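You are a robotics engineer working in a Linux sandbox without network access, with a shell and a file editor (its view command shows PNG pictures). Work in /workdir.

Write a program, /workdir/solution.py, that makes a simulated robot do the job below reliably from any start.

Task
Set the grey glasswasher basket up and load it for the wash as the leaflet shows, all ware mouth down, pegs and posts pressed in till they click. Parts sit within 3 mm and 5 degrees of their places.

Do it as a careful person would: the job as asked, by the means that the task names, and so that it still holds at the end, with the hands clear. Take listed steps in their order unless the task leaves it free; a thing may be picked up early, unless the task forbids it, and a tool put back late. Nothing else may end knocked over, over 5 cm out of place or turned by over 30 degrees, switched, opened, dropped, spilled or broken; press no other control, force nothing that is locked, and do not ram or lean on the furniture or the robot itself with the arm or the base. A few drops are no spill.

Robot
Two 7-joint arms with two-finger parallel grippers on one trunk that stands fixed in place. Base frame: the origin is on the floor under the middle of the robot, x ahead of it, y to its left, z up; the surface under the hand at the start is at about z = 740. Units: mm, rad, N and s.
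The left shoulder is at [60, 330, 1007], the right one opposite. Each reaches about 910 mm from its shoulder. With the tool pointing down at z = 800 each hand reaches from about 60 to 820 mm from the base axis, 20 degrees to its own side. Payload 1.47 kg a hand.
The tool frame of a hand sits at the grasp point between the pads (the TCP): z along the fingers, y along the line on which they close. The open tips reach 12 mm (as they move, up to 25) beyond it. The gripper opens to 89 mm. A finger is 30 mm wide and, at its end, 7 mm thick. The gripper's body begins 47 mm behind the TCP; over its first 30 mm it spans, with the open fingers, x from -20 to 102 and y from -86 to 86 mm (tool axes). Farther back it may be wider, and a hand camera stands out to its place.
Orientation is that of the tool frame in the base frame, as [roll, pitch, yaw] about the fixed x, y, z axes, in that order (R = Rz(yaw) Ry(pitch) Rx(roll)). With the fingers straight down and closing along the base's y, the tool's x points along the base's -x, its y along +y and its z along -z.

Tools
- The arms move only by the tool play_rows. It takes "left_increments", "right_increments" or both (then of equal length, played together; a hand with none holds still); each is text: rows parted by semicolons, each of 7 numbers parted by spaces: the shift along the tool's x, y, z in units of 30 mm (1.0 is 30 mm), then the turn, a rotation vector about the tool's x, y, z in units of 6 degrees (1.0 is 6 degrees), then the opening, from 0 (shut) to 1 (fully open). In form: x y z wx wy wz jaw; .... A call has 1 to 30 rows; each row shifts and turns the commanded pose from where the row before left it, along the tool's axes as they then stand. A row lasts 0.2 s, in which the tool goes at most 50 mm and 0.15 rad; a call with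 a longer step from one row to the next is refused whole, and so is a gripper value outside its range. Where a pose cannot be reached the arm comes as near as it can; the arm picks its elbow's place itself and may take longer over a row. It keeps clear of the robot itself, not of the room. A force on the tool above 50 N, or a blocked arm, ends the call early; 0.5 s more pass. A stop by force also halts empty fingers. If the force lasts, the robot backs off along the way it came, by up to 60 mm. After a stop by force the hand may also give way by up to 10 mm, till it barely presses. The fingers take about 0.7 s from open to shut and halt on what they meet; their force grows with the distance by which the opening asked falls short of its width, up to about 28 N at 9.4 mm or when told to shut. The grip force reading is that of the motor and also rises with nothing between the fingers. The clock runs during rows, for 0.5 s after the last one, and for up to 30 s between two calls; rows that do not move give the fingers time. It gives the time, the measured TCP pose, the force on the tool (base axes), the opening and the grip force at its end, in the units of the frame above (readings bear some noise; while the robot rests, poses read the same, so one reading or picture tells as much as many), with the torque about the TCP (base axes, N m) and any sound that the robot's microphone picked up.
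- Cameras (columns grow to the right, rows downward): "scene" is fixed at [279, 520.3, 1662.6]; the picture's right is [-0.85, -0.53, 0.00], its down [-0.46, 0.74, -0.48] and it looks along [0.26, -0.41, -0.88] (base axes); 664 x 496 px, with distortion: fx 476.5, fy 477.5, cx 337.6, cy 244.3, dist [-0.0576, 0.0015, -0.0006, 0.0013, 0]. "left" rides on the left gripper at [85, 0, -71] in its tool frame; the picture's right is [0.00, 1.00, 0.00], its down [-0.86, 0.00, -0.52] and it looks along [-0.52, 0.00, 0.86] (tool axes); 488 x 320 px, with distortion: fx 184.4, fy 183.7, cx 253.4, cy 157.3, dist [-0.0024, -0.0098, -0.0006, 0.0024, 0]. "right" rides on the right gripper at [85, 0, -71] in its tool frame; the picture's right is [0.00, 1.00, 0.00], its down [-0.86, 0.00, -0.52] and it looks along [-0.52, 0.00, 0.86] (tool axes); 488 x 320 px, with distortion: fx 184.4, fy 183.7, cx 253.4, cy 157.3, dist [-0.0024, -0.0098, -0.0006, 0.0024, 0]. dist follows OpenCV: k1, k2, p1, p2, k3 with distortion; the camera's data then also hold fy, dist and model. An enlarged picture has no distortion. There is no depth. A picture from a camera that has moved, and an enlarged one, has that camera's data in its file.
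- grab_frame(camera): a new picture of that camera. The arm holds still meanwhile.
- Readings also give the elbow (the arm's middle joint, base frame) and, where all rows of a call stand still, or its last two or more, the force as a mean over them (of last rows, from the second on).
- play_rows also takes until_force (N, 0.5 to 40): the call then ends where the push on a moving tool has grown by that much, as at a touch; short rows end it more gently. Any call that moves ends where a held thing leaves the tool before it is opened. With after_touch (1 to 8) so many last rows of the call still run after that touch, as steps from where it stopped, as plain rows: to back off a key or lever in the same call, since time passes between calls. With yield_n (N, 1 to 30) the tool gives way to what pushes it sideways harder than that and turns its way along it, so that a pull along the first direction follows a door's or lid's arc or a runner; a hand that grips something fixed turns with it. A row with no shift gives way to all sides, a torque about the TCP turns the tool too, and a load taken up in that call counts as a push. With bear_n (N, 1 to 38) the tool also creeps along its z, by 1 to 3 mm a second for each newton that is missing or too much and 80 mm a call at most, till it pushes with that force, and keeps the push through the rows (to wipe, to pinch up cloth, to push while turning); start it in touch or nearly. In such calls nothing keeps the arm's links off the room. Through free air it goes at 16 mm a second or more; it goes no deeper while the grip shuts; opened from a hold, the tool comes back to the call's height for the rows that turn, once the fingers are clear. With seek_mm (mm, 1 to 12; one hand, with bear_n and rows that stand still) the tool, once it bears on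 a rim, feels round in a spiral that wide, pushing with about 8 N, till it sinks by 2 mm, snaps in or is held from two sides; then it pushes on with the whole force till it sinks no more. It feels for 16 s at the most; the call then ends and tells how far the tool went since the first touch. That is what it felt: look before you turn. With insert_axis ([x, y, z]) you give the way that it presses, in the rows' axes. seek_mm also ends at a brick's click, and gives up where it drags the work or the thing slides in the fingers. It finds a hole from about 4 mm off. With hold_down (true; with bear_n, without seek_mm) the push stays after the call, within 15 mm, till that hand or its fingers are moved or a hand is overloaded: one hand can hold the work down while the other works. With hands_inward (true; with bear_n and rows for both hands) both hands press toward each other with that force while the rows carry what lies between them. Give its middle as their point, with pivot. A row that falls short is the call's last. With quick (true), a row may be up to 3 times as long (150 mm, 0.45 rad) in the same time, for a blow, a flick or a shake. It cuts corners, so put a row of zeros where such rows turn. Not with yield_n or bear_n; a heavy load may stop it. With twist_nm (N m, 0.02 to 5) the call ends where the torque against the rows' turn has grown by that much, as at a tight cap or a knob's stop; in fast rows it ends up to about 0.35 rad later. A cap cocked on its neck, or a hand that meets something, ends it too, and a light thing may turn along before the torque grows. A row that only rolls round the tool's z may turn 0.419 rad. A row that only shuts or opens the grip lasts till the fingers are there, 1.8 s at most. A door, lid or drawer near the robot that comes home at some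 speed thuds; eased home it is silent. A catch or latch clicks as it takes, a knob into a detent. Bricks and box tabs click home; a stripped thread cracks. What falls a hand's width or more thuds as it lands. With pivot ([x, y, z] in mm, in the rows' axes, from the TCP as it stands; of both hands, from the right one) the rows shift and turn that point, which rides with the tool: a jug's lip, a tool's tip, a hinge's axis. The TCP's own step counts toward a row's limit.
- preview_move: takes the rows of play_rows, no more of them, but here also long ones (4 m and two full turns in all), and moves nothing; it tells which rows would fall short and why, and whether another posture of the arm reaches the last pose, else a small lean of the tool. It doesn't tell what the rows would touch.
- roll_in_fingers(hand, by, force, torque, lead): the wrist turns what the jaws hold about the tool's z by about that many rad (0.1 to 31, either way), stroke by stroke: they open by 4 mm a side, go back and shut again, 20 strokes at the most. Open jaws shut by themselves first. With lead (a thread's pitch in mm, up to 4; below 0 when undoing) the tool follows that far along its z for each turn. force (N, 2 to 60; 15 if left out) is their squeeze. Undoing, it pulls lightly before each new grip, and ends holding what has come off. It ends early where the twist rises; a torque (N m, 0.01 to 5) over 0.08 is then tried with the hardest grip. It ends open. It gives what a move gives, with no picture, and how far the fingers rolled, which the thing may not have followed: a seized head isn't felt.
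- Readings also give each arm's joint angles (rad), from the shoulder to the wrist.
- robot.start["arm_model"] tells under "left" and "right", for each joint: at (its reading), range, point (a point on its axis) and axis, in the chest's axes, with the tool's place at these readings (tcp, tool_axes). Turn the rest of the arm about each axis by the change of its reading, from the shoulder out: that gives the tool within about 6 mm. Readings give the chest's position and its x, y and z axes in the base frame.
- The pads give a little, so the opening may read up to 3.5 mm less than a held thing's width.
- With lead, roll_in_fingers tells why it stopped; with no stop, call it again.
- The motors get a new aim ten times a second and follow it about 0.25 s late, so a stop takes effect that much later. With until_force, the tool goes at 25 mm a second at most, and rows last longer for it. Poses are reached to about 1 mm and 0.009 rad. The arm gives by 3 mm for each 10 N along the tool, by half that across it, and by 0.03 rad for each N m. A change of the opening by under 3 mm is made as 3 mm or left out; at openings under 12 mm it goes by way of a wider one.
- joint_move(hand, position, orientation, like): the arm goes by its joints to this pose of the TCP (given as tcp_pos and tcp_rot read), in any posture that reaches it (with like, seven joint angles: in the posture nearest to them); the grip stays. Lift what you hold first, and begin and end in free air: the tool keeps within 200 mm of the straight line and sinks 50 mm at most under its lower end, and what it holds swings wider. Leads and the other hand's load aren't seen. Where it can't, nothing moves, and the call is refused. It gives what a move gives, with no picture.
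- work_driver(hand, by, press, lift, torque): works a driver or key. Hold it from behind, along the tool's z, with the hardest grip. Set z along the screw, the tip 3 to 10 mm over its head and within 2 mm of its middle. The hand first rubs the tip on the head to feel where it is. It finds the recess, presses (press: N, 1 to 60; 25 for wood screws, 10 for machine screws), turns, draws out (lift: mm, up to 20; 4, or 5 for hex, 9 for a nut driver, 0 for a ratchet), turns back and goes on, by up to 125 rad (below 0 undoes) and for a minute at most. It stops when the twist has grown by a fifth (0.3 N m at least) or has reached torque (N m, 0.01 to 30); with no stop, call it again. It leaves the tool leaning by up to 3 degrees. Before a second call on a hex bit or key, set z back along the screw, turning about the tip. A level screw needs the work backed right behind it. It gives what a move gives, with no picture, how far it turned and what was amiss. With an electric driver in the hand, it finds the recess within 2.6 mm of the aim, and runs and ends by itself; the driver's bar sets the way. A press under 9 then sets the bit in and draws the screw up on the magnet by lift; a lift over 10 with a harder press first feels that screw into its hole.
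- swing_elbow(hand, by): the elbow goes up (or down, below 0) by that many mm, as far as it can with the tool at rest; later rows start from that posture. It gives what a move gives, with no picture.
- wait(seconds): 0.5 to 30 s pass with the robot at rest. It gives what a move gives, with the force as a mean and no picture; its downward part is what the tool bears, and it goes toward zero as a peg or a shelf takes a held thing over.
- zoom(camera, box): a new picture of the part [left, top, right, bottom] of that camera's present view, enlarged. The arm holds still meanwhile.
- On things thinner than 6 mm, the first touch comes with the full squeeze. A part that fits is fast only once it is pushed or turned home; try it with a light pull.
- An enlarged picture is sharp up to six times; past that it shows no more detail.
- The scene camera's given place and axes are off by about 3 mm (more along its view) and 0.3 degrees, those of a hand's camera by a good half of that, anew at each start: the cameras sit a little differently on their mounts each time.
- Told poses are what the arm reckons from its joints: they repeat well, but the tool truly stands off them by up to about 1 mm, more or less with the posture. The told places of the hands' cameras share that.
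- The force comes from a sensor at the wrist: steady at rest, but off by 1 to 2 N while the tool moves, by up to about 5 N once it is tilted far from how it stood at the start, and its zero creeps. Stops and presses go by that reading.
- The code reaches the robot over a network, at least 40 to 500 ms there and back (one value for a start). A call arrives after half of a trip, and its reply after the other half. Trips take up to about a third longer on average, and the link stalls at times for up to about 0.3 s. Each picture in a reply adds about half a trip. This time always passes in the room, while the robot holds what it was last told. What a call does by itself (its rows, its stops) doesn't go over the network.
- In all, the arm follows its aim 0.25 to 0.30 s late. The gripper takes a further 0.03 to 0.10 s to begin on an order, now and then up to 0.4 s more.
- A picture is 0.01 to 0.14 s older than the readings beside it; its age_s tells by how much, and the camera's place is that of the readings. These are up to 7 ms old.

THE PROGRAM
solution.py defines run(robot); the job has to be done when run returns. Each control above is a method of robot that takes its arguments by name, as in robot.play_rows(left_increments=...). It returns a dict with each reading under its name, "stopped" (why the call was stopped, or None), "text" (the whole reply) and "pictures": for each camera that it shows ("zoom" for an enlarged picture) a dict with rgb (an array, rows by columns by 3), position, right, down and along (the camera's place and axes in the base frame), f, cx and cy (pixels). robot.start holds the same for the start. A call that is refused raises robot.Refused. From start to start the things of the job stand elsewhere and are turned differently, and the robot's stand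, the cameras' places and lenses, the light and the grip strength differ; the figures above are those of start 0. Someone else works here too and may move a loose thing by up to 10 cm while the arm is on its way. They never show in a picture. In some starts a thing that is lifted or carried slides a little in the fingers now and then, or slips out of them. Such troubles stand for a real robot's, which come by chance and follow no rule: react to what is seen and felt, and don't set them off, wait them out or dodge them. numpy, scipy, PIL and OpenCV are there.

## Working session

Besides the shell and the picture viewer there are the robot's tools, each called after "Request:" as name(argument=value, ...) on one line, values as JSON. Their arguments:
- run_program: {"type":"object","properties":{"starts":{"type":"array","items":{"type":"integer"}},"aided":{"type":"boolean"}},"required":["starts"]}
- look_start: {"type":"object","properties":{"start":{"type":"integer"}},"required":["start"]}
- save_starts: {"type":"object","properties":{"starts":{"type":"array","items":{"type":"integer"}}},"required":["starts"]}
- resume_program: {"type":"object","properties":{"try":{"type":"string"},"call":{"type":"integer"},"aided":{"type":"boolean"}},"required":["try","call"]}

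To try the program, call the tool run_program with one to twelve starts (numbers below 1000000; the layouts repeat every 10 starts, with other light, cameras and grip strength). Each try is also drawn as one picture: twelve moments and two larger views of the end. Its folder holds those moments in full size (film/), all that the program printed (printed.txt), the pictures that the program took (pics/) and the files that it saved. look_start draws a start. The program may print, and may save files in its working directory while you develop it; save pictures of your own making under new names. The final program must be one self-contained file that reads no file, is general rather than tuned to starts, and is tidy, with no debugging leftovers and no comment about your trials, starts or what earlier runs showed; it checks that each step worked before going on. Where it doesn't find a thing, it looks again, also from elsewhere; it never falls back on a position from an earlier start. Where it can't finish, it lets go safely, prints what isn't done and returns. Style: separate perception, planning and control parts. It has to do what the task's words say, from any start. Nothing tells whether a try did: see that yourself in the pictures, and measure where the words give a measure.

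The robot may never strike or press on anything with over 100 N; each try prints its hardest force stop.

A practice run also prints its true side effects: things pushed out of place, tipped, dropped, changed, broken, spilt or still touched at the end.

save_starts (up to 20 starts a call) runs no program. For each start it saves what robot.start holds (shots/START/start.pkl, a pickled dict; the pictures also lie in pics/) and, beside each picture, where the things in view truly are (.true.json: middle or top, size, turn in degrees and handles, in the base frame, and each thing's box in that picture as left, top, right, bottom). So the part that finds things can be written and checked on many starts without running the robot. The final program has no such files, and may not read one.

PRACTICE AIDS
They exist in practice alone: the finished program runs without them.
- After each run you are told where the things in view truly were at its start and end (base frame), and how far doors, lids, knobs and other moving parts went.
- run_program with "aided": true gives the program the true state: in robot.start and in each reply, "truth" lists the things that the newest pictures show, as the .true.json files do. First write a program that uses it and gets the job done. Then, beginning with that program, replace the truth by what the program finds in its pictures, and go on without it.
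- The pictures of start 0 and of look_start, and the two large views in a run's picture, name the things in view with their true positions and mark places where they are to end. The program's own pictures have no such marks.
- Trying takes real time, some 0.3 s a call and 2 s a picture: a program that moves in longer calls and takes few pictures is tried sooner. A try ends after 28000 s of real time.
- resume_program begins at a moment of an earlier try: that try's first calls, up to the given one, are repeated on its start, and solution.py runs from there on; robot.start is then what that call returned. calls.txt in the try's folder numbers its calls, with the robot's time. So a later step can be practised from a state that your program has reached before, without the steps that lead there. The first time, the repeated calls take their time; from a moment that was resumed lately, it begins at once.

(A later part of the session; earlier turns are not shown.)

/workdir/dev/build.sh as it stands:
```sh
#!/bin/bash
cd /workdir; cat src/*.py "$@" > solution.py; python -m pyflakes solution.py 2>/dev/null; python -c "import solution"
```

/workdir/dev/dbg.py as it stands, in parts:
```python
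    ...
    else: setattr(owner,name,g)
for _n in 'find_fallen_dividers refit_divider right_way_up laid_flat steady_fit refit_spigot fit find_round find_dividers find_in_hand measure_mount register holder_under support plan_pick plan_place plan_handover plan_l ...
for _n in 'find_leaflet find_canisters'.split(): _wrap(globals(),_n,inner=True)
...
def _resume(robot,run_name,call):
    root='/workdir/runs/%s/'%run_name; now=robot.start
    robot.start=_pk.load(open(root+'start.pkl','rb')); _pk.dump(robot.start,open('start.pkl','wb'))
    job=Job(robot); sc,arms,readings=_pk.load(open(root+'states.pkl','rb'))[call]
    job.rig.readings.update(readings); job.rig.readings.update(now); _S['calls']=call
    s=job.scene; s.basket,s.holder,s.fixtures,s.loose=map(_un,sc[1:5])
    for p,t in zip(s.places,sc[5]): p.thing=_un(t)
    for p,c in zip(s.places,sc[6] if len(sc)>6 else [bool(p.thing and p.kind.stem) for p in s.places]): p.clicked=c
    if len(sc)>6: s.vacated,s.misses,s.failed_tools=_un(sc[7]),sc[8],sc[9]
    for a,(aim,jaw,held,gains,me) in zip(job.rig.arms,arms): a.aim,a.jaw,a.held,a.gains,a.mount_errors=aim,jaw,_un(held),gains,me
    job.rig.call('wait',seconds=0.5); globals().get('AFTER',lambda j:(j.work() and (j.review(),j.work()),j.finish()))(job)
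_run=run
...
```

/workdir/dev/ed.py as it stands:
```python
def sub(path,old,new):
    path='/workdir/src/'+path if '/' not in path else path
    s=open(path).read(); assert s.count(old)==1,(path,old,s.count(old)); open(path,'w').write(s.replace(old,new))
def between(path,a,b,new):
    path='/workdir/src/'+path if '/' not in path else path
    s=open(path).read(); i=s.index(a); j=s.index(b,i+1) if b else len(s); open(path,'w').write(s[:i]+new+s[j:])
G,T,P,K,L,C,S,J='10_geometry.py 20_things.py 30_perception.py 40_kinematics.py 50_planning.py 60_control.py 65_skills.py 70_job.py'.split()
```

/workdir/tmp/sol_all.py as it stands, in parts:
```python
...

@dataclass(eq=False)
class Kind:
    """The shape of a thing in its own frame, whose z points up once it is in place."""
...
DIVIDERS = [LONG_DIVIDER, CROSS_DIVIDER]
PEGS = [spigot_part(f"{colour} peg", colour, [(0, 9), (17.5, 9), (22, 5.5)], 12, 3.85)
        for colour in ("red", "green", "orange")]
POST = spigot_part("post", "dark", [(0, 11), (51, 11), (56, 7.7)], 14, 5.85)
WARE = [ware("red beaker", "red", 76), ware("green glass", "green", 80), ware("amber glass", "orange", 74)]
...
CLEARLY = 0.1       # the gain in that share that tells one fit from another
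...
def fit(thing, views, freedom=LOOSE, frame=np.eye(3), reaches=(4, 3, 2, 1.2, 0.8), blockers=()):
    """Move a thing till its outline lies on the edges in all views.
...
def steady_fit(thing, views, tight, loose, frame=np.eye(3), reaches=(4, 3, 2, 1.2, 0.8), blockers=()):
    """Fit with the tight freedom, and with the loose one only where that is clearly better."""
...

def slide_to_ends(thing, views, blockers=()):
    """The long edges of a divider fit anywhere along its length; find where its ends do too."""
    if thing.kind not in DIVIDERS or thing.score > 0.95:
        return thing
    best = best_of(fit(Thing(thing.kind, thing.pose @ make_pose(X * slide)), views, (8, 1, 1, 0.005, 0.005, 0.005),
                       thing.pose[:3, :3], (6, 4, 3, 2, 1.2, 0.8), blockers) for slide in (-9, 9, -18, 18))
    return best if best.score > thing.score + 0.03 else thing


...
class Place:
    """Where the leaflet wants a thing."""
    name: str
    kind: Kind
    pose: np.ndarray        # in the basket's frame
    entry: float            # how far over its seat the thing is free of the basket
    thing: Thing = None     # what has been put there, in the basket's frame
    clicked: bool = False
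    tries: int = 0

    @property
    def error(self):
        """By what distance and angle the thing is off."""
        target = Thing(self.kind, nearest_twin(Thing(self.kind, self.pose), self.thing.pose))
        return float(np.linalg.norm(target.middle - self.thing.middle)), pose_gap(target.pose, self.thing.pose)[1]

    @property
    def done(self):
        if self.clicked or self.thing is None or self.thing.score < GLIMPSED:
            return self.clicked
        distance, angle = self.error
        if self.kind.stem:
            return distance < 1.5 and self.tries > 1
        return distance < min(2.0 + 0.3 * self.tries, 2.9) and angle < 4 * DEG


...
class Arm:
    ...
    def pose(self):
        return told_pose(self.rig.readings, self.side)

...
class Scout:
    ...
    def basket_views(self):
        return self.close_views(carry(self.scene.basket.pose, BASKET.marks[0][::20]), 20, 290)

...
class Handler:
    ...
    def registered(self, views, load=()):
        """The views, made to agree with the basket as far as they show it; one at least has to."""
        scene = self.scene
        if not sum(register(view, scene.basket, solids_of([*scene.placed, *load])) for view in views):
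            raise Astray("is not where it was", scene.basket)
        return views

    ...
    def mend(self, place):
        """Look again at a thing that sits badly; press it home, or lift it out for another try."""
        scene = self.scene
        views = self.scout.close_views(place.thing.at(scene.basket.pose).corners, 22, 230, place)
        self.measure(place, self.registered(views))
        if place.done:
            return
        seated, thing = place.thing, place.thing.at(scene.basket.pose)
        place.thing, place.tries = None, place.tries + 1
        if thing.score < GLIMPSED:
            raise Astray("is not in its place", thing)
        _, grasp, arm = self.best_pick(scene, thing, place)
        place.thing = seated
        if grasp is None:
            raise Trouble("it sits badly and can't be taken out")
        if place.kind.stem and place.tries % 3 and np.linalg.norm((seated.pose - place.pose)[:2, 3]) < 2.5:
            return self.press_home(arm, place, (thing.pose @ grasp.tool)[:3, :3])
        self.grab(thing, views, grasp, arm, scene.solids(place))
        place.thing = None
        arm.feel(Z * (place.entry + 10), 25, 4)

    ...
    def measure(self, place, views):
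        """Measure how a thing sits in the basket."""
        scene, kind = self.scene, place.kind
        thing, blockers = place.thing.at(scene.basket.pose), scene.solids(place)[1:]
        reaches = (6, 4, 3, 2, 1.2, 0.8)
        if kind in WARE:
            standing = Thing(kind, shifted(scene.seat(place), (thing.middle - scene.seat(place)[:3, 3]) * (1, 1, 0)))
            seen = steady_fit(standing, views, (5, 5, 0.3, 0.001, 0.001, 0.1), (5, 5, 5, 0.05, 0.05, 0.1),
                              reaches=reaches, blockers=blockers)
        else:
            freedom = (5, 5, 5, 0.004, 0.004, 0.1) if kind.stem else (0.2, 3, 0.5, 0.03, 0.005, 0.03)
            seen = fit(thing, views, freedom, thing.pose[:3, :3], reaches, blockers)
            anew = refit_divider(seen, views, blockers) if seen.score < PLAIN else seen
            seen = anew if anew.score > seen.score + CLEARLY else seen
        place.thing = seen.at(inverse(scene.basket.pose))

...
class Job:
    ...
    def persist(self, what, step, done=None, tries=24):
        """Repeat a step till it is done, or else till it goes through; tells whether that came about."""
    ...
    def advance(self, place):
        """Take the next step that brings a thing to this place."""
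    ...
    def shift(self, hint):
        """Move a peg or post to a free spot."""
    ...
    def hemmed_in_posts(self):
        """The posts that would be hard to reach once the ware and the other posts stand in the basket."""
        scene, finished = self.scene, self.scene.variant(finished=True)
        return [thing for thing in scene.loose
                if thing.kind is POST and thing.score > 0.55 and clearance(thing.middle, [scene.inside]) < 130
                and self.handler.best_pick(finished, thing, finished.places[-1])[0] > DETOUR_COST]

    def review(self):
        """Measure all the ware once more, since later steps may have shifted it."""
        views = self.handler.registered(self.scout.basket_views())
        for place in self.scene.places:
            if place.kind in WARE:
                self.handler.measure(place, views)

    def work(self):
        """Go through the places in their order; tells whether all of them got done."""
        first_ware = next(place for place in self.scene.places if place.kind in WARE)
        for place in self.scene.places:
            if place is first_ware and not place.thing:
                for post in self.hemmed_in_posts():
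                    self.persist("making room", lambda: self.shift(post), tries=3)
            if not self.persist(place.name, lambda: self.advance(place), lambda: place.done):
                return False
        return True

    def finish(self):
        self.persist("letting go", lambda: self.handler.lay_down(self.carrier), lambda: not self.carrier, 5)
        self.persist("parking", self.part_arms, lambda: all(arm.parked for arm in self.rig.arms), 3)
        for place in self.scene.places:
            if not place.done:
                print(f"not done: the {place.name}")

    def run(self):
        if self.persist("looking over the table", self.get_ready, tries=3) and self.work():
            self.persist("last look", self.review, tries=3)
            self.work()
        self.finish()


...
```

```bash
cd /workdir/dev && cat > /tmp/e1.py <<'EOF'
from ed import *
sub(P,'''def slide_to_ends(''','''def fit_on_floor(thing, views, reaches, blockers):
    """Fit ware that should stand flat; it may be held up by something, but it can't have sunk in."""
    flat, raised = (fit(thing, views, freedom, reaches=reaches, blockers=blockers)
                    for freedom in ((5, 5, 0.3, 0.001, 0.001, 0.1), (5, 5, 5, 0.05, 0.05, 0.1)))
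    return raised if raised.score > flat.score + CLEARLY and raised.pose[2, 3] > thing.pose[2, 3] + 3 else flat


def slide_to_ends(''')
sub(S,'''            seen = steady_fit(standing, views, (5, 5, 0.3, 0.001, 0.001, 0.1), (5, 5, 5, 0.05, 0.05, 0.1),
                              reaches=reaches, blockers=blockers)
''','''            seen = fit_on_floor(standing, views, reaches, blockers)
''')
sub(S,'''.corners, 22, 230, place)
''','''.corners, 45, 230, place, count=3)
''')
sub(S,'''        place.thing, place.tries = None, place.tries + 1
''','''        place.thing, place.tries, place.leeway = None, place.tries + 1, min(place.leeway + 0.3, MOST_LEEWAY)
''')
sub(L,'''@dataclass(eq=False)
class Place:''','''MOST_LEEWAY = 2.9       # just under the task's 3 mm


@dataclass(eq=False)
class Place:''')
sub(L,'''    tries: int = 0
''','''    tries: int = 0
    leeway: float = 2.0     # how far off the thing may seem and still be left as it is
''')
sub(L,"distance < min(2.0 + 0.3 * self.tries, 2.9) and","distance < self.leeway and")
between(J,"    def review(self):","    def finish(self):",'''    def review(self):
        """Measure all the ware once more, since later steps may have shifted it."""
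        views = self.handler.registered(self.scout.basket_views())
        for place in self.scene.places:
            if place.kind in WARE:
                self.handler.measure(place, views)

    def fill(self, kinds):
        """Go through the places of these kinds in their order; tells whether all of them got done."""
        return all(self.persist(place.name, lambda: self.advance(place), lambda: place.done)
                   for place in self.scene.places if place.kind in kinds)

    def check_ware(self, leeway):
        """Set right any ware that is off by more than the leeway; tells whether all of it now sits well."""
        for place in self.scene.places:
            place.leeway = max(place.leeway, leeway)
        self.persist("looking over the ware", self.review, tries=3)
        return self.fill(WARE)

    def work(self):
        """Take the leaflet's steps, each only once the one before is done."""
        if not self.fill(DIVIDERS + PEGS):
            return
        for post in self.hemmed_in_posts():
            self.persist("making room", lambda: self.shift(post), tries=3)
        if self.fill(WARE) and self.check_ware(2.2) and self.fill([POST]):
            self.check_ware(MOST_LEEWAY)

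''')
sub(J,'''        if self.persist("looking over the table", self.get_ready, tries=3) and self.work():
            self.persist("last look", self.review, tries=3)
            self.work()
''','''        if self.persist("looking over the table", self.get_ready, tries=3):
            self.work()
''')
EOF
PYTHONPATH=.:$PYTHONPATH python /tmp/e1.py; cd ..; sed -i 's/(j.work() and (j.review(),j.work()),j.finish())/(j.work(),j.finish())/; s/laid_flat steady_fit/laid_flat fit_on_floor steady_fit/' dev/dbg.py; sed -n '120,140p' dev/dbg.py
cat > dev/i2.py <<'EOF'
INJ=lambda place: 0 if place.kind in DIVIDERS else 0.22 if place.kind in WARE else 0.35
INJ_TRIES=16
EOF
dev/build.sh dev/dbg.py dev/inj.py dev/i2.py; grep -n "steady_fit" src/*.py
```

```text
_run=run
def run(robot):
    t0=_t.time()
    _pk.dump(robot.start,open('start.pkl','wb'))
    try: _resume(robot,*RESUME) if 'RESUME' in globals() else _run(robot)
    except Exception: print(_tb.format_exc())
    _pk.dump((_REC,{k:v for k,v in robot.start.items() if k!='pictures'}),open('rec.pkl','wb')); print('real %.0f s, sim %.0f s, %d lines'%(_t.time()-t0,_S['t'],_S.get('said',0)))
src/30_perception.py:276:def steady_fit(thing, views, tight, loose, frame=np.eye(3), reaches=(4, 3, 2, 1.2, 0.8), blockers=()):
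src/65_skills.py:230:            seen = refit_divider(steady_fit(hint, views, freedom, LOOSE, frame, reaches, blockers), views, blockers)
```

Request:
run_program(starts=[40,41,42,43,44,45,46,47,48,49])

```text
start 40: the program ran to its end; ended at 2672 s after 1326 calls; force stops 0; side effects: gr mark0 on the floor; picture: runs/024_start40/film.png
truly, at the start (base frame, mm): 
truly, at the end (base frame, mm): 
red peg: the red peg did not come between the fingers
orange peg: the orange peg has slipped from the fingers
orange peg: no orange peg is to be found
orange peg: no orange peg is to be found
orange peg: no orange peg is to be found
Traceback (most recent call last):
  File "solution.py", line 2868, in run
    try: _resume(robot,*RESUME) if 'RESUME' in globals() else _run(robot)
                                                              ~~~~^^^^^^^
  File "solution.py", line 2744, in run
    Job(robot).run()
    ~~~~~~~~~~~~~~^^
  File "solution.py", line 2739, in run
    self.work()
    ~~~~~~~~~^^
  File "solution.py", line 2723, in work
    if not self.fill(DIVIDERS + PEGS):
           ~~~~~~~~~^^^^^^^^^^^^^^^^^
  File "solution.py", line 2711, in fill
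    return all(self.persist(place.name, lambda: self.advance(place), lambda: place.done)
  File "solution.py", line 2711, in <genexpr>
    return all(self.persist(place.name, lambda: self.advance(place), lambda: place.done)
               ~~~~~~~~~~~~^^^^^^^^^^^^^^^^^^^^^^^^^^^^^^^^^^^^^^^^^^^^^^^^^^^^^^^^^^^^^
  File "solution.py", line 2614, in persist
    step()
    ~~~~^^
  File "solution.py", line 2711, in <lambda>
    return all(self.persist(place.name, lambda: self.advance(place), lambda: place.done)
                                                ~~~~~~~~~~~~^^^^^^^
  File "solution.py", line 2896, in _ai
    if _I['n']>INJ_TRIES: raise SystemError('stuck at '+place.name)
                          ^^^^^^^^^^^^^^^^^^^^^^^^^^^^^^^^^^^^^^^^^
SystemError: stuck at orange peg

real 3301 s, sim 2672 s, 17 lines

start 41: the program ran to its end; ended at 3098 s after 1418 calls; force stops 0; side effects: gr mark0 on the floor; picture: runs/024_start41/film.png
truly, at the start (base frame, mm): 
truly, at the end (base frame, mm): long divider middle [590.0, 1.0, 771.0], turned -90.0 degrees; cross divider middle [555.0, 37.0, 771.0], turned -180.0 degrees; long divider middle [520.0, 1.0, 771.0], turned -90.0 degrees; cross divider middle [555.0, -36.0, 771.0], turned -180.0 degrees; amber water glass middle [534.0, 270.0, 781.0], turned 90.0 degrees; amber water glass middle [436.0, 190.0, 781.0], turned 90.0 degrees; amber water glass middle [632.0, 350.0, 781.0], turned 90.0 degrees; green water glass middle [436.0, 350.0, 784.0], turned 90.0 degrees; green water glass middle [565.0, 192.0, 784.0], turned 90.0 degrees; green water glass middle [632.0, 270.0, 784.0], turned 90.0 degrees; red coffee beaker middle [436.0, 270.0, 782.0], turned 90.0 degrees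; red coffee beaker middle [534.0, 350.0, 782.0], turned 90.0 degrees; red coffee beaker middle [632.0, 190.0, 782.0], turned 90.0 degrees; stacking post middle [387.0, -65.0, 751.0], turned -14.0 degrees; stacking post middle [459.0, -218.0, 759.0], turned -131.0 degrees; stacking post middle [368.0, -295.0, 754.0], turned -123.0 degrees
red peg: the red peg has slipped from the fingers
green peg: the green peg did not come between the fingers
green peg: the green peg did not come between the fingers
orange peg: the orange peg has slipped from the fingers
orange peg: no orange peg is to be found
Traceback (most recent call last):
  File "solution.py", line 2868, in run
    try: _resume(robot,*RESUME) if 'RESUME' in globals() else _run(robot)
                                                              ~~~~^^^^^^^
  File "solution.py", line 2744, in run
    Job(robot).run()
    ~~~~~~~~~~~~~~^^
  File "solution.py", line 2739, in run
    self.work()
    ~~~~~~~~~^^
  File "solution.py", line 2723, in work
    if not self.fill(DIVIDERS + PEGS):
           ~~~~~~~~~^^^^^^^^^^^^^^^^^
  File "solution.py", line 2711, in fill
    return all(self.persist(place.name, lambda: self.advance(place), lambda: place.done)
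  File "solution.py", line 2711, in <genexpr>
    return all(self.persist(place.name, lambda: self.advance(place), lambda: place.done)
               ~~~~~~~~~~~~^^^^^^^^^^^^^^^^^^^^^^^^^^^^^^^^^^^^^^^^^^^^^^^^^^^^^^^^^^^^^
  File "solution.py", line 2614, in persist
    step()
    ~~~~^^
  File "solution.py", line 2711, in <lambda>
    return all(self.persist(place.name, lambda: self.advance(place), lambda: place.done)
                                                ~~~~~~~~~~~~^^^^^^^
  File "solution.py", line 2896, in _ai
    if _I['n']>INJ_TRIES: raise SystemError('stuck at '+place.name)
                          ^^^^^^^^^^^^^^^^^^^^^^^^^^^^^^^^^^^^^^^^^
SystemError: stuck at orange peg

real 3629 s, sim 3098 s, 19 lines

start 42: the program ran to its end; ended at 2190 s after 1023 calls; force stops 0; side effects: none; picture: runs/024_start42/film.png
truly, at the start (base frame, mm): 
truly, at the end (base frame, mm): 
green peg: the green peg has slipped from the fingers
green peg: the green peg is not in its place
green peg: the green peg lies where it can't be taken
green peg: the green peg lies where it can't be taken
green peg: no green peg is to be found
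Traceback (most recent call last):
  File "solution.py", line 2868, in run
    try: _resume(robot,*RESUME) if 'RESUME' in globals() else _run(robot)
                                                              ~~~~^^^^^^^
  File "solution.py", line 2744, in run
    Job(robot).run()
    ~~~~~~~~~~~~~~^^
  File "solution.py", line 2739, in run
    self.work()
    ~~~~~~~~~^^
  File "solution.py", line 2723, in work
    if not self.fill(DIVIDERS + PEGS):
           ~~~~~~~~~^^^^^^^^^^^^^^^^^
  File "solution.py", line 2711, in fill
    return all(self.persist(place.name, lambda: self.advance(place), lambda: place.done)
  File "solution.py", line 2711, in <genexpr>
    return all(self.persist(place.name, lambda: self.advance(place), lambda: place.done)
               ~~~~~~~~~~~~^^^^^^^^^^^^^^^^^^^^^^^^^^^^^^^^^^^^^^^^^^^^^^^^^^^^^^^^^^^^^
  File "solution.py", line 2614, in persist
    step()
    ~~~~^^
  File "solution.py", line 2711, in <lambda>
    return all(self.persist(place.name, lambda: self.advance(place), lambda: place.done)
                                                ~~~~~~~~~~~~^^^^^^^
  File "solution.py", line 2896, in _ai
    if _I['n']>INJ_TRIES: raise SystemError('stuck at '+place.name)
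                          ^^^^^^^^^^^^^^^^^^^^^^^^^^^^^^^^^^^^^^^^^
SystemError: stuck at green peg

real 2758 s, sim 2190 s, 15 lines

start 43: the program ran to its end; ended at 4452 s after 1952 calls; force stops 0; side effects: none; picture: runs/024_start43/film.png
truly, at the start (base frame, mm): long divider middle [585.0, -283.0, 771.0], turned -90.0 degrees; cross divider middle [685.0, -283.0, 771.0], turned -90.0 degrees; long divider middle [635.0, -283.0, 771.0], turned -90.0 degrees; cross divider middle [735.0, -283.0, 771.0], turned -90.0 degrees; amber water glass middle [576.0, 284.0, 781.0], turned 92.0 degrees; amber water glass middle [482.0, 200.0, 781.0], turned 92.0 degrees; amber water glass middle [671.0, 367.0, 781.0], turned 92.0 degrees; green water glass middle [476.0, 360.0, 784.0], turned 92.0 degrees; green water glass middle [579.0, 204.0, 784.0], turned 92.0 degrees; green water glass middle [674.0, 287.0, 784.0], turned 92.0 degrees; red coffee beaker middle [479.0, 280.0, 782.0], turned 92.0 degrees; red coffee beaker middle [574.0, 364.0, 782.0], turned 92.0 degrees; red coffee beaker middle [677.0, 208.0, 782.0], turned 92.0 degrees; stacking post middle [496.0, -179.0, 759.0], turned -25.0 degrees; stacking post middle [497.0, -462.0, 751.0], turned -54.0 degrees; stacking post middle [434.0, -151.0, 751.0], turned -136.0 degrees
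truly, at the end (base frame, mm): long divider middle [640.0, 0.0, 771.0], turned -90.0 degrees; cross divider middle [605.0, -37.0, 771.0], turned 180.0 degrees; long divider middle [570.0, 0.0, 771.0], turned -90.0 degrees; cross divider middle [606.0, 36.0, 771.0], turned 180.0 degrees; amber water glass middle [535.0, 73.0, 785.0], turned 53.0 degrees; amber water glass middle [535.0, -1.0, 785.0], turned 84.0 degrees; amber water glass middle [534.0, -74.0, 785.0], turned 84.0 degrees; green water glass middle [605.0, 73.0, 788.0], turned 43.0 degrees; green water glass middle [605.0, -74.0, 788.0], turned 92.0 degrees; green water glass middle [604.0, -2.0, 788.0], turned 72.0 degrees; red coffee beaker middle [675.0, -1.0, 786.0], turned 150.0 degrees; red coffee beaker middle [674.0, -74.0, 786.0], turned 143.0 degrees; red coffee beaker middle [675.0, 73.0, 786.0], turned 69.0 degrees; stacking post middle [490.0, 121.0, 810.0], turned -75.0 degrees; stacking post middle [720.0, 121.0, 810.0], turned -168.0 degrees; stacking post middle [231.0, 19.0, 57.0], turned 102.0 degrees
green peg: the green peg has slipped from the fingers
green peg: the green peg did not come between the fingers
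near right post: the post has slipped from the fingers
near right post: no post is to be found
near right post: no post is to be found
solution.py:991: RuntimeWarning: Mean of empty slice.
  if seen.mean() > 0.3:
  ret = ret.dtype.type(ret / rcount)
Traceback (most recent call last):
  File "solution.py", line 2868, in run
    try: _resume(robot,*RESUME) if 'RESUME' in globals() else _run(robot)
                                                              ~~~~^^^^^^^
  File "solution.py", line 2744, in run
    Job(robot).run()
    ~~~~~~~~~~~~~~^^
  File "solution.py", line 2739, in run
    self.work()
    ~~~~~~~~~^^
  File "solution.py", line 2727, in work
    if self.fill(WARE) and self.check_ware(2.2) and self.fill([POST]):
                                                    ~~~~~~~~~^^^^^^^^
  File "solution.py", line 2711, in fill
    return all(self.persist(place.name, lambda: self.advance(place), lambda: place.done)
  File "solution.py", line 2711, in <genexpr>
    return all(self.persist(place.name, lambda: self.advance(place), lambda: place.done)
               ~~~~~~~~~~~~^^^^^^^^^^^^^^^^^^^^^^^^^^^^^^^^^^^^^^^^^^^^^^^^^^^^^^^^^^^^^
  File "solution.py", line 2614, in persist
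    step()
    ~~~~^^
  File "solution.py", line 2711, in <lambda>
    return all(self.persist(place.name, lambda: self.advance(place), lambda: place.done)
                                                ~~~~~~~~~~~~^^^^^^^
  File "solution.py", line 2897, in _ai
    return _adv1(self,place)
  File "solution.py", line 2850, in _a
    if _S['t']>4300: raise SystemError('too long')
                     ^^^^^^^^^^^^^^^^^^^^^^^^^^^^^
SystemError: too long

real 6092 s, sim 4452 s, 17 lines

start 44: the program ran to its end; ended at 4426 s after 1935 calls; force stops 0; side effects: none; picture: runs/024_start44/film.png
truly, at the start (base frame, mm): long divider middle [579.0, -272.0, 771.0], turned -88.0 degrees; cross divider middle [679.0, -269.0, 771.0], turned -88.0 degrees; long divider middle [629.0, -271.0, 771.0], turned -88.0 degrees; cross divider middle [729.0, -267.0, 771.0], turned -88.0 degrees; amber water glass middle [579.0, 277.0, 781.0], turned 87.0 degrees; amber water glass middle [476.0, 202.0, 781.0], turned 87.0 degrees; amber water glass middle [681.0, 351.0, 781.0], turned 87.0 degrees; green water glass middle [486.0, 362.0, 784.0], turned 87.0 degrees; green water glass middle [574.0, 197.0, 784.0], turned 87.0 degrees; green water glass middle [677.0, 271.0, 784.0], turned 87.0 degrees; red coffee beaker middle [481.0, 282.0, 782.0], turned 87.0 degrees; red coffee beaker middle [583.0, 357.0, 782.0], turned 87.0 degrees; red coffee beaker middle [672.0, 191.0, 782.0], turned 87.0 degrees; stacking post middle [779.0, -9.0, 751.0], turned 119.0 degrees; stacking post middle [549.0, -279.0, 759.0], turned 1.0 degrees; stacking post middle [443.0, -342.0, 759.0], turned -128.0 degrees
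truly, at the end (base frame, mm): long divider middle [571.0, 0.0, 771.0], turned -90.0 degrees; cross divider middle [605.0, 37.0, 771.0], turned -180.0 degrees; long divider middle [641.0, 0.0, 771.0], turned -90.0 degrees; cross divider middle [607.0, -37.0, 771.0], turned -180.0 degrees; amber water glass middle [535.0, 74.0, 785.0], turned 42.0 degrees; amber water glass middle [536.0, 1.0, 785.0], turned 98.0 degrees; amber water glass middle [536.0, -75.0, 785.0], turned 35.0 degrees; green water glass middle [605.0, 74.0, 788.0], turned 38.0 degrees; green water glass middle [605.0, -73.0, 788.0], turned 87.0 degrees; green water glass middle [605.0, 0.0, 788.0], turned 70.0 degrees; red coffee beaker middle [676.0, -73.0, 786.0], turned 63.0 degrees; red coffee beaker middle [677.0, 1.0, 786.0], turned 41.0 degrees; red coffee beaker middle [675.0, 75.0, 786.0], turned 55.0 degrees; stacking post middle [720.0, 122.0, 810.0], turned -105.0 degrees; stacking post middle [490.0, 121.0, 810.0], turned 173.0 degrees; stacking post middle [721.0, -120.0, 810.0], turned -34.0 degrees
red peg: the red peg has slipped from the fingers
middle green glass: the green glass is no longer where it was
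near left post: the post has slipped from the fingers
near right post: the post has slipped from the fingers
near right post: no post is to be found
Traceback (most recent call last):
  File "solution.py", line 2868, in run
    try: _resume(robot,*RESUME) if 'RESUME' in globals() else _run(robot)
                                                              ~~~~^^^^^^^
  File "solution.py", line 2744, in run
    Job(robot).run()
    ~~~~~~~~~~~~~~^^
  File "solution.py", line 2739, in run
    self.work()
    ~~~~~~~~~^^
  File "solution.py", line 2727, in work
    if self.fill(WARE) and self.check_ware(2.2) and self.fill([POST]):
                                                    ~~~~~~~~~^^^^^^^^
  File "solution.py", line 2711, in fill
    return all(self.persist(place.name, lambda: self.advance(place), lambda: place.done)
  File "solution.py", line 2711, in <genexpr>
    return all(self.persist(place.name, lambda: self.advance(place), lambda: place.done)
               ~~~~~~~~~~~~^^^^^^^^^^^^^^^^^^^^^^^^^^^^^^^^^^^^^^^^^^^^^^^^^^^^^^^^^^^^^
  File "solution.py", line 2614, in persist
    step()
    ~~~~^^
  File "solution.py", line 2711, in <lambda>
    return all(self.persist(place.name, lambda: self.advance(place), lambda: place.done)
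                                                ~~~~~~~~~~~~^^^^^^^
  File "solution.py", line 2896, in _ai
    if _I['n']>INJ_TRIES: raise SystemError('stuck at '+place.name)
                          ^^^^^^^^^^^^^^^^^^^^^^^^^^^^^^^^^^^^^^^^^
SystemError: stuck at near right post

real 6239 s, sim 4426 s, 19 lines

start 45: the program ran to its end; ended at 2955 s after 1552 calls; force stops 0; side effects: none; picture: runs/024_start45/film.png
truly, at the start (base frame, mm): 
truly, at the end (base frame, mm): long divider middle [690.0, 156.0, 771.0], turned -90.0 degrees; cross divider middle [655.0, 193.0, 771.0], turned 180.0 degrees; long divider middle [620.0, 156.0, 771.0], turned -90.0 degrees; cross divider middle [655.0, 119.0, 771.0], turned 180.0 degrees; amber water glass middle [646.0, 418.0, 781.0], turned 90.0 degrees; amber water glass middle [572.0, 357.0, 781.0], turned 90.0 degrees; amber water glass middle [744.0, 498.0, 781.0], turned 90.0 degrees; green water glass middle [654.0, 82.0, 788.0], turned 90.0 degrees; green water glass middle [659.0, 223.0, 800.0], turned 68.0 degrees; green water glass middle [655.0, 150.0, 788.0], turned 106.0 degrees; red coffee beaker middle [725.0, 156.0, 786.0], turned 99.0 degrees; red coffee beaker middle [724.0, 82.0, 786.0], turned 109.0 degrees; red coffee beaker middle [725.0, 230.0, 786.0], turned 44.0 degrees; stacking post middle [494.0, 142.0, 751.0], turned -45.0 degrees; stacking post middle [873.0, -99.0, 751.0], turned -157.0 degrees; stacking post middle [460.0, -87.0, 751.0], turned 175.0 degrees
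left cross divider: the cross divider lies where it can't be taken
red peg: the red peg has slipped from the fingers
orange peg: the orange peg has slipped from the fingers
right green glass: the green glass has slipped from the fingers
middle green glass: the basket is not where it was
Traceback (most recent call last):
  File "solution.py", line 2868, in run
    try: _resume(robot,*RESUME) if 'RESUME' in globals() else _run(robot)
                                                              ~~~~^^^^^^^
  File "solution.py", line 2744, in run
    Job(robot).run()
    ~~~~~~~~~~~~~~^^
  File "solution.py", line 2739, in run
    self.work()
    ~~~~~~~~~^^
  File "solution.py", line 2727, in work
    if self.fill(WARE) and self.check_ware(2.2) and self.fill([POST]):
       ~~~~~~~~~^^^^^^
  File "solution.py", line 2711, in fill
    return all(self.persist(place.name, lambda: self.advance(place), lambda: place.done)
  File "solution.py", line 2711, in <genexpr>
    return all(self.persist(place.name, lambda: self.advance(place), lambda: place.done)
               ~~~~~~~~~~~~^^^^^^^^^^^^^^^^^^^^^^^^^^^^^^^^^^^^^^^^^^^^^^^^^^^^^^^^^^^^^
  File "solution.py", line 2614, in persist
    step()
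    ~~~~^^
  File "solution.py", line 2711, in <lambda>
    return all(self.persist(place.name, lambda: self.advance(place), lambda: place.done)
                                                ~~~~~~~~~~~~^^^^^^^
  File "solution.py", line 2896, in _ai
    if _I['n']>INJ_TRIES: raise SystemError('stuck at '+place.name)
                          ^^^^^^^^^^^^^^^^^^^^^^^^^^^^^^^^^^^^^^^^^
SystemError: stuck at left green glass

real 3100 s, sim 2955 s, 25 lines

start 46: the program ran to its end; ended at 2816 s after 1240 calls; force stops 0; side effects: none; picture: runs/024_start46/film.png
truly, at the start (base frame, mm): 
truly, at the end (base frame, mm): 
orange peg: the orange peg has slipped from the fingers
orange peg: no orange peg is to be found
orange peg: no orange peg is to be found
orange peg: no orange peg is to be found
orange peg: no orange peg is to be found
Traceback (most recent call last):
  File "solution.py", line 2868, in run
    try: _resume(robot,*RESUME) if 'RESUME' in globals() else _run(robot)
                                                              ~~~~^^^^^^^
  File "solution.py", line 2744, in run
    Job(robot).run()
    ~~~~~~~~~~~~~~^^
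  File "solution.py", line 2739, in run
    self.work()
    ~~~~~~~~~^^
  File "solution.py", line 2723, in work
    if not self.fill(DIVIDERS + PEGS):
           ~~~~~~~~~^^^^^^^^^^^^^^^^^
  File "solution.py", line 2711, in fill
    return all(self.persist(place.name, lambda: self.advance(place), lambda: place.done)
  File "solution.py", line 2711, in <genexpr>
    return all(self.persist(place.name, lambda: self.advance(place), lambda: place.done)
               ~~~~~~~~~~~~^^^^^^^^^^^^^^^^^^^^^^^^^^^^^^^^^^^^^^^^^^^^^^^^^^^^^^^^^^^^^
  File "solution.py", line 2614, in persist
    step()
    ~~~~^^
  File "solution.py", line 2711, in <lambda>
    return all(self.persist(place.name, lambda: self.advance(place), lambda: place.done)
                                                ~~~~~~~~~~~~^^^^^^^
  File "solution.py", line 2896, in _ai
    if _I['n']>INJ_TRIES: raise SystemError('stuck at '+place.name)
                          ^^^^^^^^^^^^^^^^^^^^^^^^^^^^^^^^^^^^^^^^^
SystemError: stuck at orange peg

real 3312 s, sim 2816 s, 15 lines

start 47: the program ran to its end; ended at 2375 s after 1094 calls; force stops 0; side effects: none; picture: runs/024_start47/film.png
truly, at the start (base frame, mm): 
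truly, at the end (base frame, mm): long divider middle [639.0, 1.0, 771.0], turned -90.0 degrees; cross divider middle [604.0, -36.0, 771.0], turned 180.0 degrees; long divider middle [569.0, 1.0, 771.0], turned -90.0 degrees; cross divider middle [604.0, 37.0, 771.0], turned 180.0 degrees; amber water glass middle [535.0, 1.0, 785.0], turned 88.0 degrees; amber water glass middle [535.0, 76.0, 785.0], turned 47.0 degrees; amber water glass middle [534.0, -73.0, 785.0], turned 82.0 degrees; green water glass middle [605.0, 74.0, 788.0], turned 39.0 degrees; green water glass middle [605.0, 1.0, 788.0], turned 91.0 degrees; green water glass middle [605.0, -73.0, 788.0], turned 74.0 degrees; red coffee beaker middle [674.0, -74.0, 786.0], turned 71.0 degrees; red coffee beaker middle [675.0, 74.0, 786.0], turned 38.0 degrees; red coffee beaker middle [674.0, 0.0, 786.0], turned 72.0 degrees; stacking post middle [490.0, 123.0, 810.0], turned 140.0 degrees; stacking post middle [720.0, 121.0, 810.0], turned -57.0 degrees; stacking post middle [489.0, -119.0, 810.0], turned -29.0 degrees
green peg: the green peg has slipped from the fingers
left red beaker: the red beaker has slipped from the fingers
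far right post: the post has slipped from the fingers
near left post: the post has slipped from the fingers
near right post: the post has slipped from the fingers
real 3000 s, sim 2375 s, 6 lines

start 48: the program ran to its end; ended at 2186 s after 1066 calls; force stops 0; side effects: none; picture: runs/024_start48/film.png
truly, at the start (base frame, mm): 
truly, at the end (base frame, mm): long divider middle [570.0, 150.0, 771.0], turned -90.0 degrees; cross divider middle [605.0, 187.0, 771.0], turned -180.0 degrees; long divider middle [640.0, 150.0, 771.0], turned -90.0 degrees; cross divider middle [605.0, 114.0, 771.0], turned -180.0 degrees; amber water glass middle [534.0, 224.0, 785.0], turned 45.0 degrees; amber water glass middle [535.0, 150.0, 785.0], turned 90.0 degrees; amber water glass middle [534.0, 76.0, 785.0], turned 65.0 degrees; green water glass middle [605.0, 151.0, 788.0], turned 69.0 degrees; green water glass middle [605.0, 77.0, 788.0], turned 51.0 degrees; green water glass middle [605.0, 225.0, 788.0], turned 32.0 degrees; red coffee beaker middle [675.0, 76.0, 786.0], turned 70.0 degrees; red coffee beaker middle [674.0, 224.0, 786.0], turned 50.0 degrees; red coffee beaker middle [675.0, 151.0, 786.0], turned 85.0 degrees; stacking post middle [720.0, 271.0, 810.0], turned 132.0 degrees; stacking post middle [490.0, 29.0, 810.0], turned 30.0 degrees; stacking post middle [720.0, 29.0, 810.0], turned -14.0 degrees
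far long divider: joint_move was refused: it found no way there; nothing moved
right green glass: the green glass has slipped from the fingers
right green glass: the green glass is no longer where it was
far right post: the post has slipped from the fingers
near right post: the post has slipped from the fingers
real 2741 s, sim 2186 s, 5 lines

start 49: the program ran to its end; ended at 4331 s after 1926 calls; force stops 0; side effects: gr post0 on the floor; picture: runs/024_start49/film.png
truly, at the start (base frame, mm): 
truly, at the end (base frame, mm): long divider middle [520.0, -2.0, 771.0], turned 91.0 degrees; cross divider middle [554.0, 35.0, 771.0], turned 1.0 degrees; long divider middle [590.0, -1.0, 771.0], turned 91.0 degrees; cross divider middle [555.0, -39.0, 771.0], turned 1.0 degrees; amber water glass middle [486.0, -77.0, 785.0], turned 93.0 degrees; amber water glass middle [486.0, -4.0, 785.0], turned 100.0 degrees; amber water glass middle [485.0, 71.0, 785.0], turned 56.0 degrees; green water glass middle [557.0, -77.0, 788.0], turned 69.0 degrees; green water glass middle [554.0, 72.0, 788.0], turned 160.0 degrees; green water glass middle [556.0, -3.0, 788.0], turned 77.0 degrees; red coffee beaker middle [627.0, -74.0, 786.0], turned 81.0 degrees; red coffee beaker middle [623.0, 74.0, 786.0], turned 45.0 degrees; red coffee beaker middle [625.0, -2.0, 786.0], turned 65.0 degrees; stacking post middle [668.0, 121.0, 810.0], turned -34.0 degrees; stacking post middle [672.0, -121.0, 810.0], turned -89.0 degrees; stacking post middle [438.0, 117.0, 810.0], turned -149.0 degrees
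orange peg: the orange peg has slipped from the fingers
middle green glass: the green glass has slipped from the fingers
left green glass: the green glass has slipped from the fingers
left amber glass: the amber glass has slipped from the fingers
far right post: the post has slipped from the fingers
solution.py:991: RuntimeWarning: Mean of empty slice.
  if seen.mean() > 0.3:
  ret = ret.dtype.type(ret / rcount)
Traceback (most recent call last):
  File "solution.py", line 2868, in run
    try: _resume(robot,*RESUME) if 'RESUME' in globals() else _run(robot)
                                                              ~~~~^^^^^^^
  File "solution.py", line 2744, in run
    Job(robot).run()
    ~~~~~~~~~~~~~~^^
  File "solution.py", line 2739, in run
    self.work()
    ~~~~~~~~~^^
  File "solution.py", line 2727, in work
    if self.fill(WARE) and self.check_ware(2.2) and self.fill([POST]):
                                                    ~~~~~~~~~^^^^^^^^
  File "solution.py", line 2711, in fill
    return all(self.persist(place.name, lambda: self.advance(place), lambda: place.done)
  File "solution.py", line 2711, in <genexpr>
    return all(self.persist(place.name, lambda: self.advance(place), lambda: place.done)
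               ~~~~~~~~~~~~^^^^^^^^^^^^^^^^^^^^^^^^^^^^^^^^^^^^^^^^^^^^^^^^^^^^^^^^^^^^^
  File "solution.py", line 2614, in persist
    step()
    ~~~~^^
  File "solution.py", line 2711, in <lambda>
    return all(self.persist(place.name, lambda: self.advance(place), lambda: place.done)
                                                ~~~~~~~~~~~~^^^^^^^
  File "solution.py", line 2897, in _ai
    return _adv1(self,place)
  File "solution.py", line 2850, in _a
    if _S['t']>4300: raise SystemError('too long')
                     ^^^^^^^^^^^^^^^^^^^^^^^^^^^^^
SystemError: too long

real 5404 s, sim 4331 s, 21 lines
```

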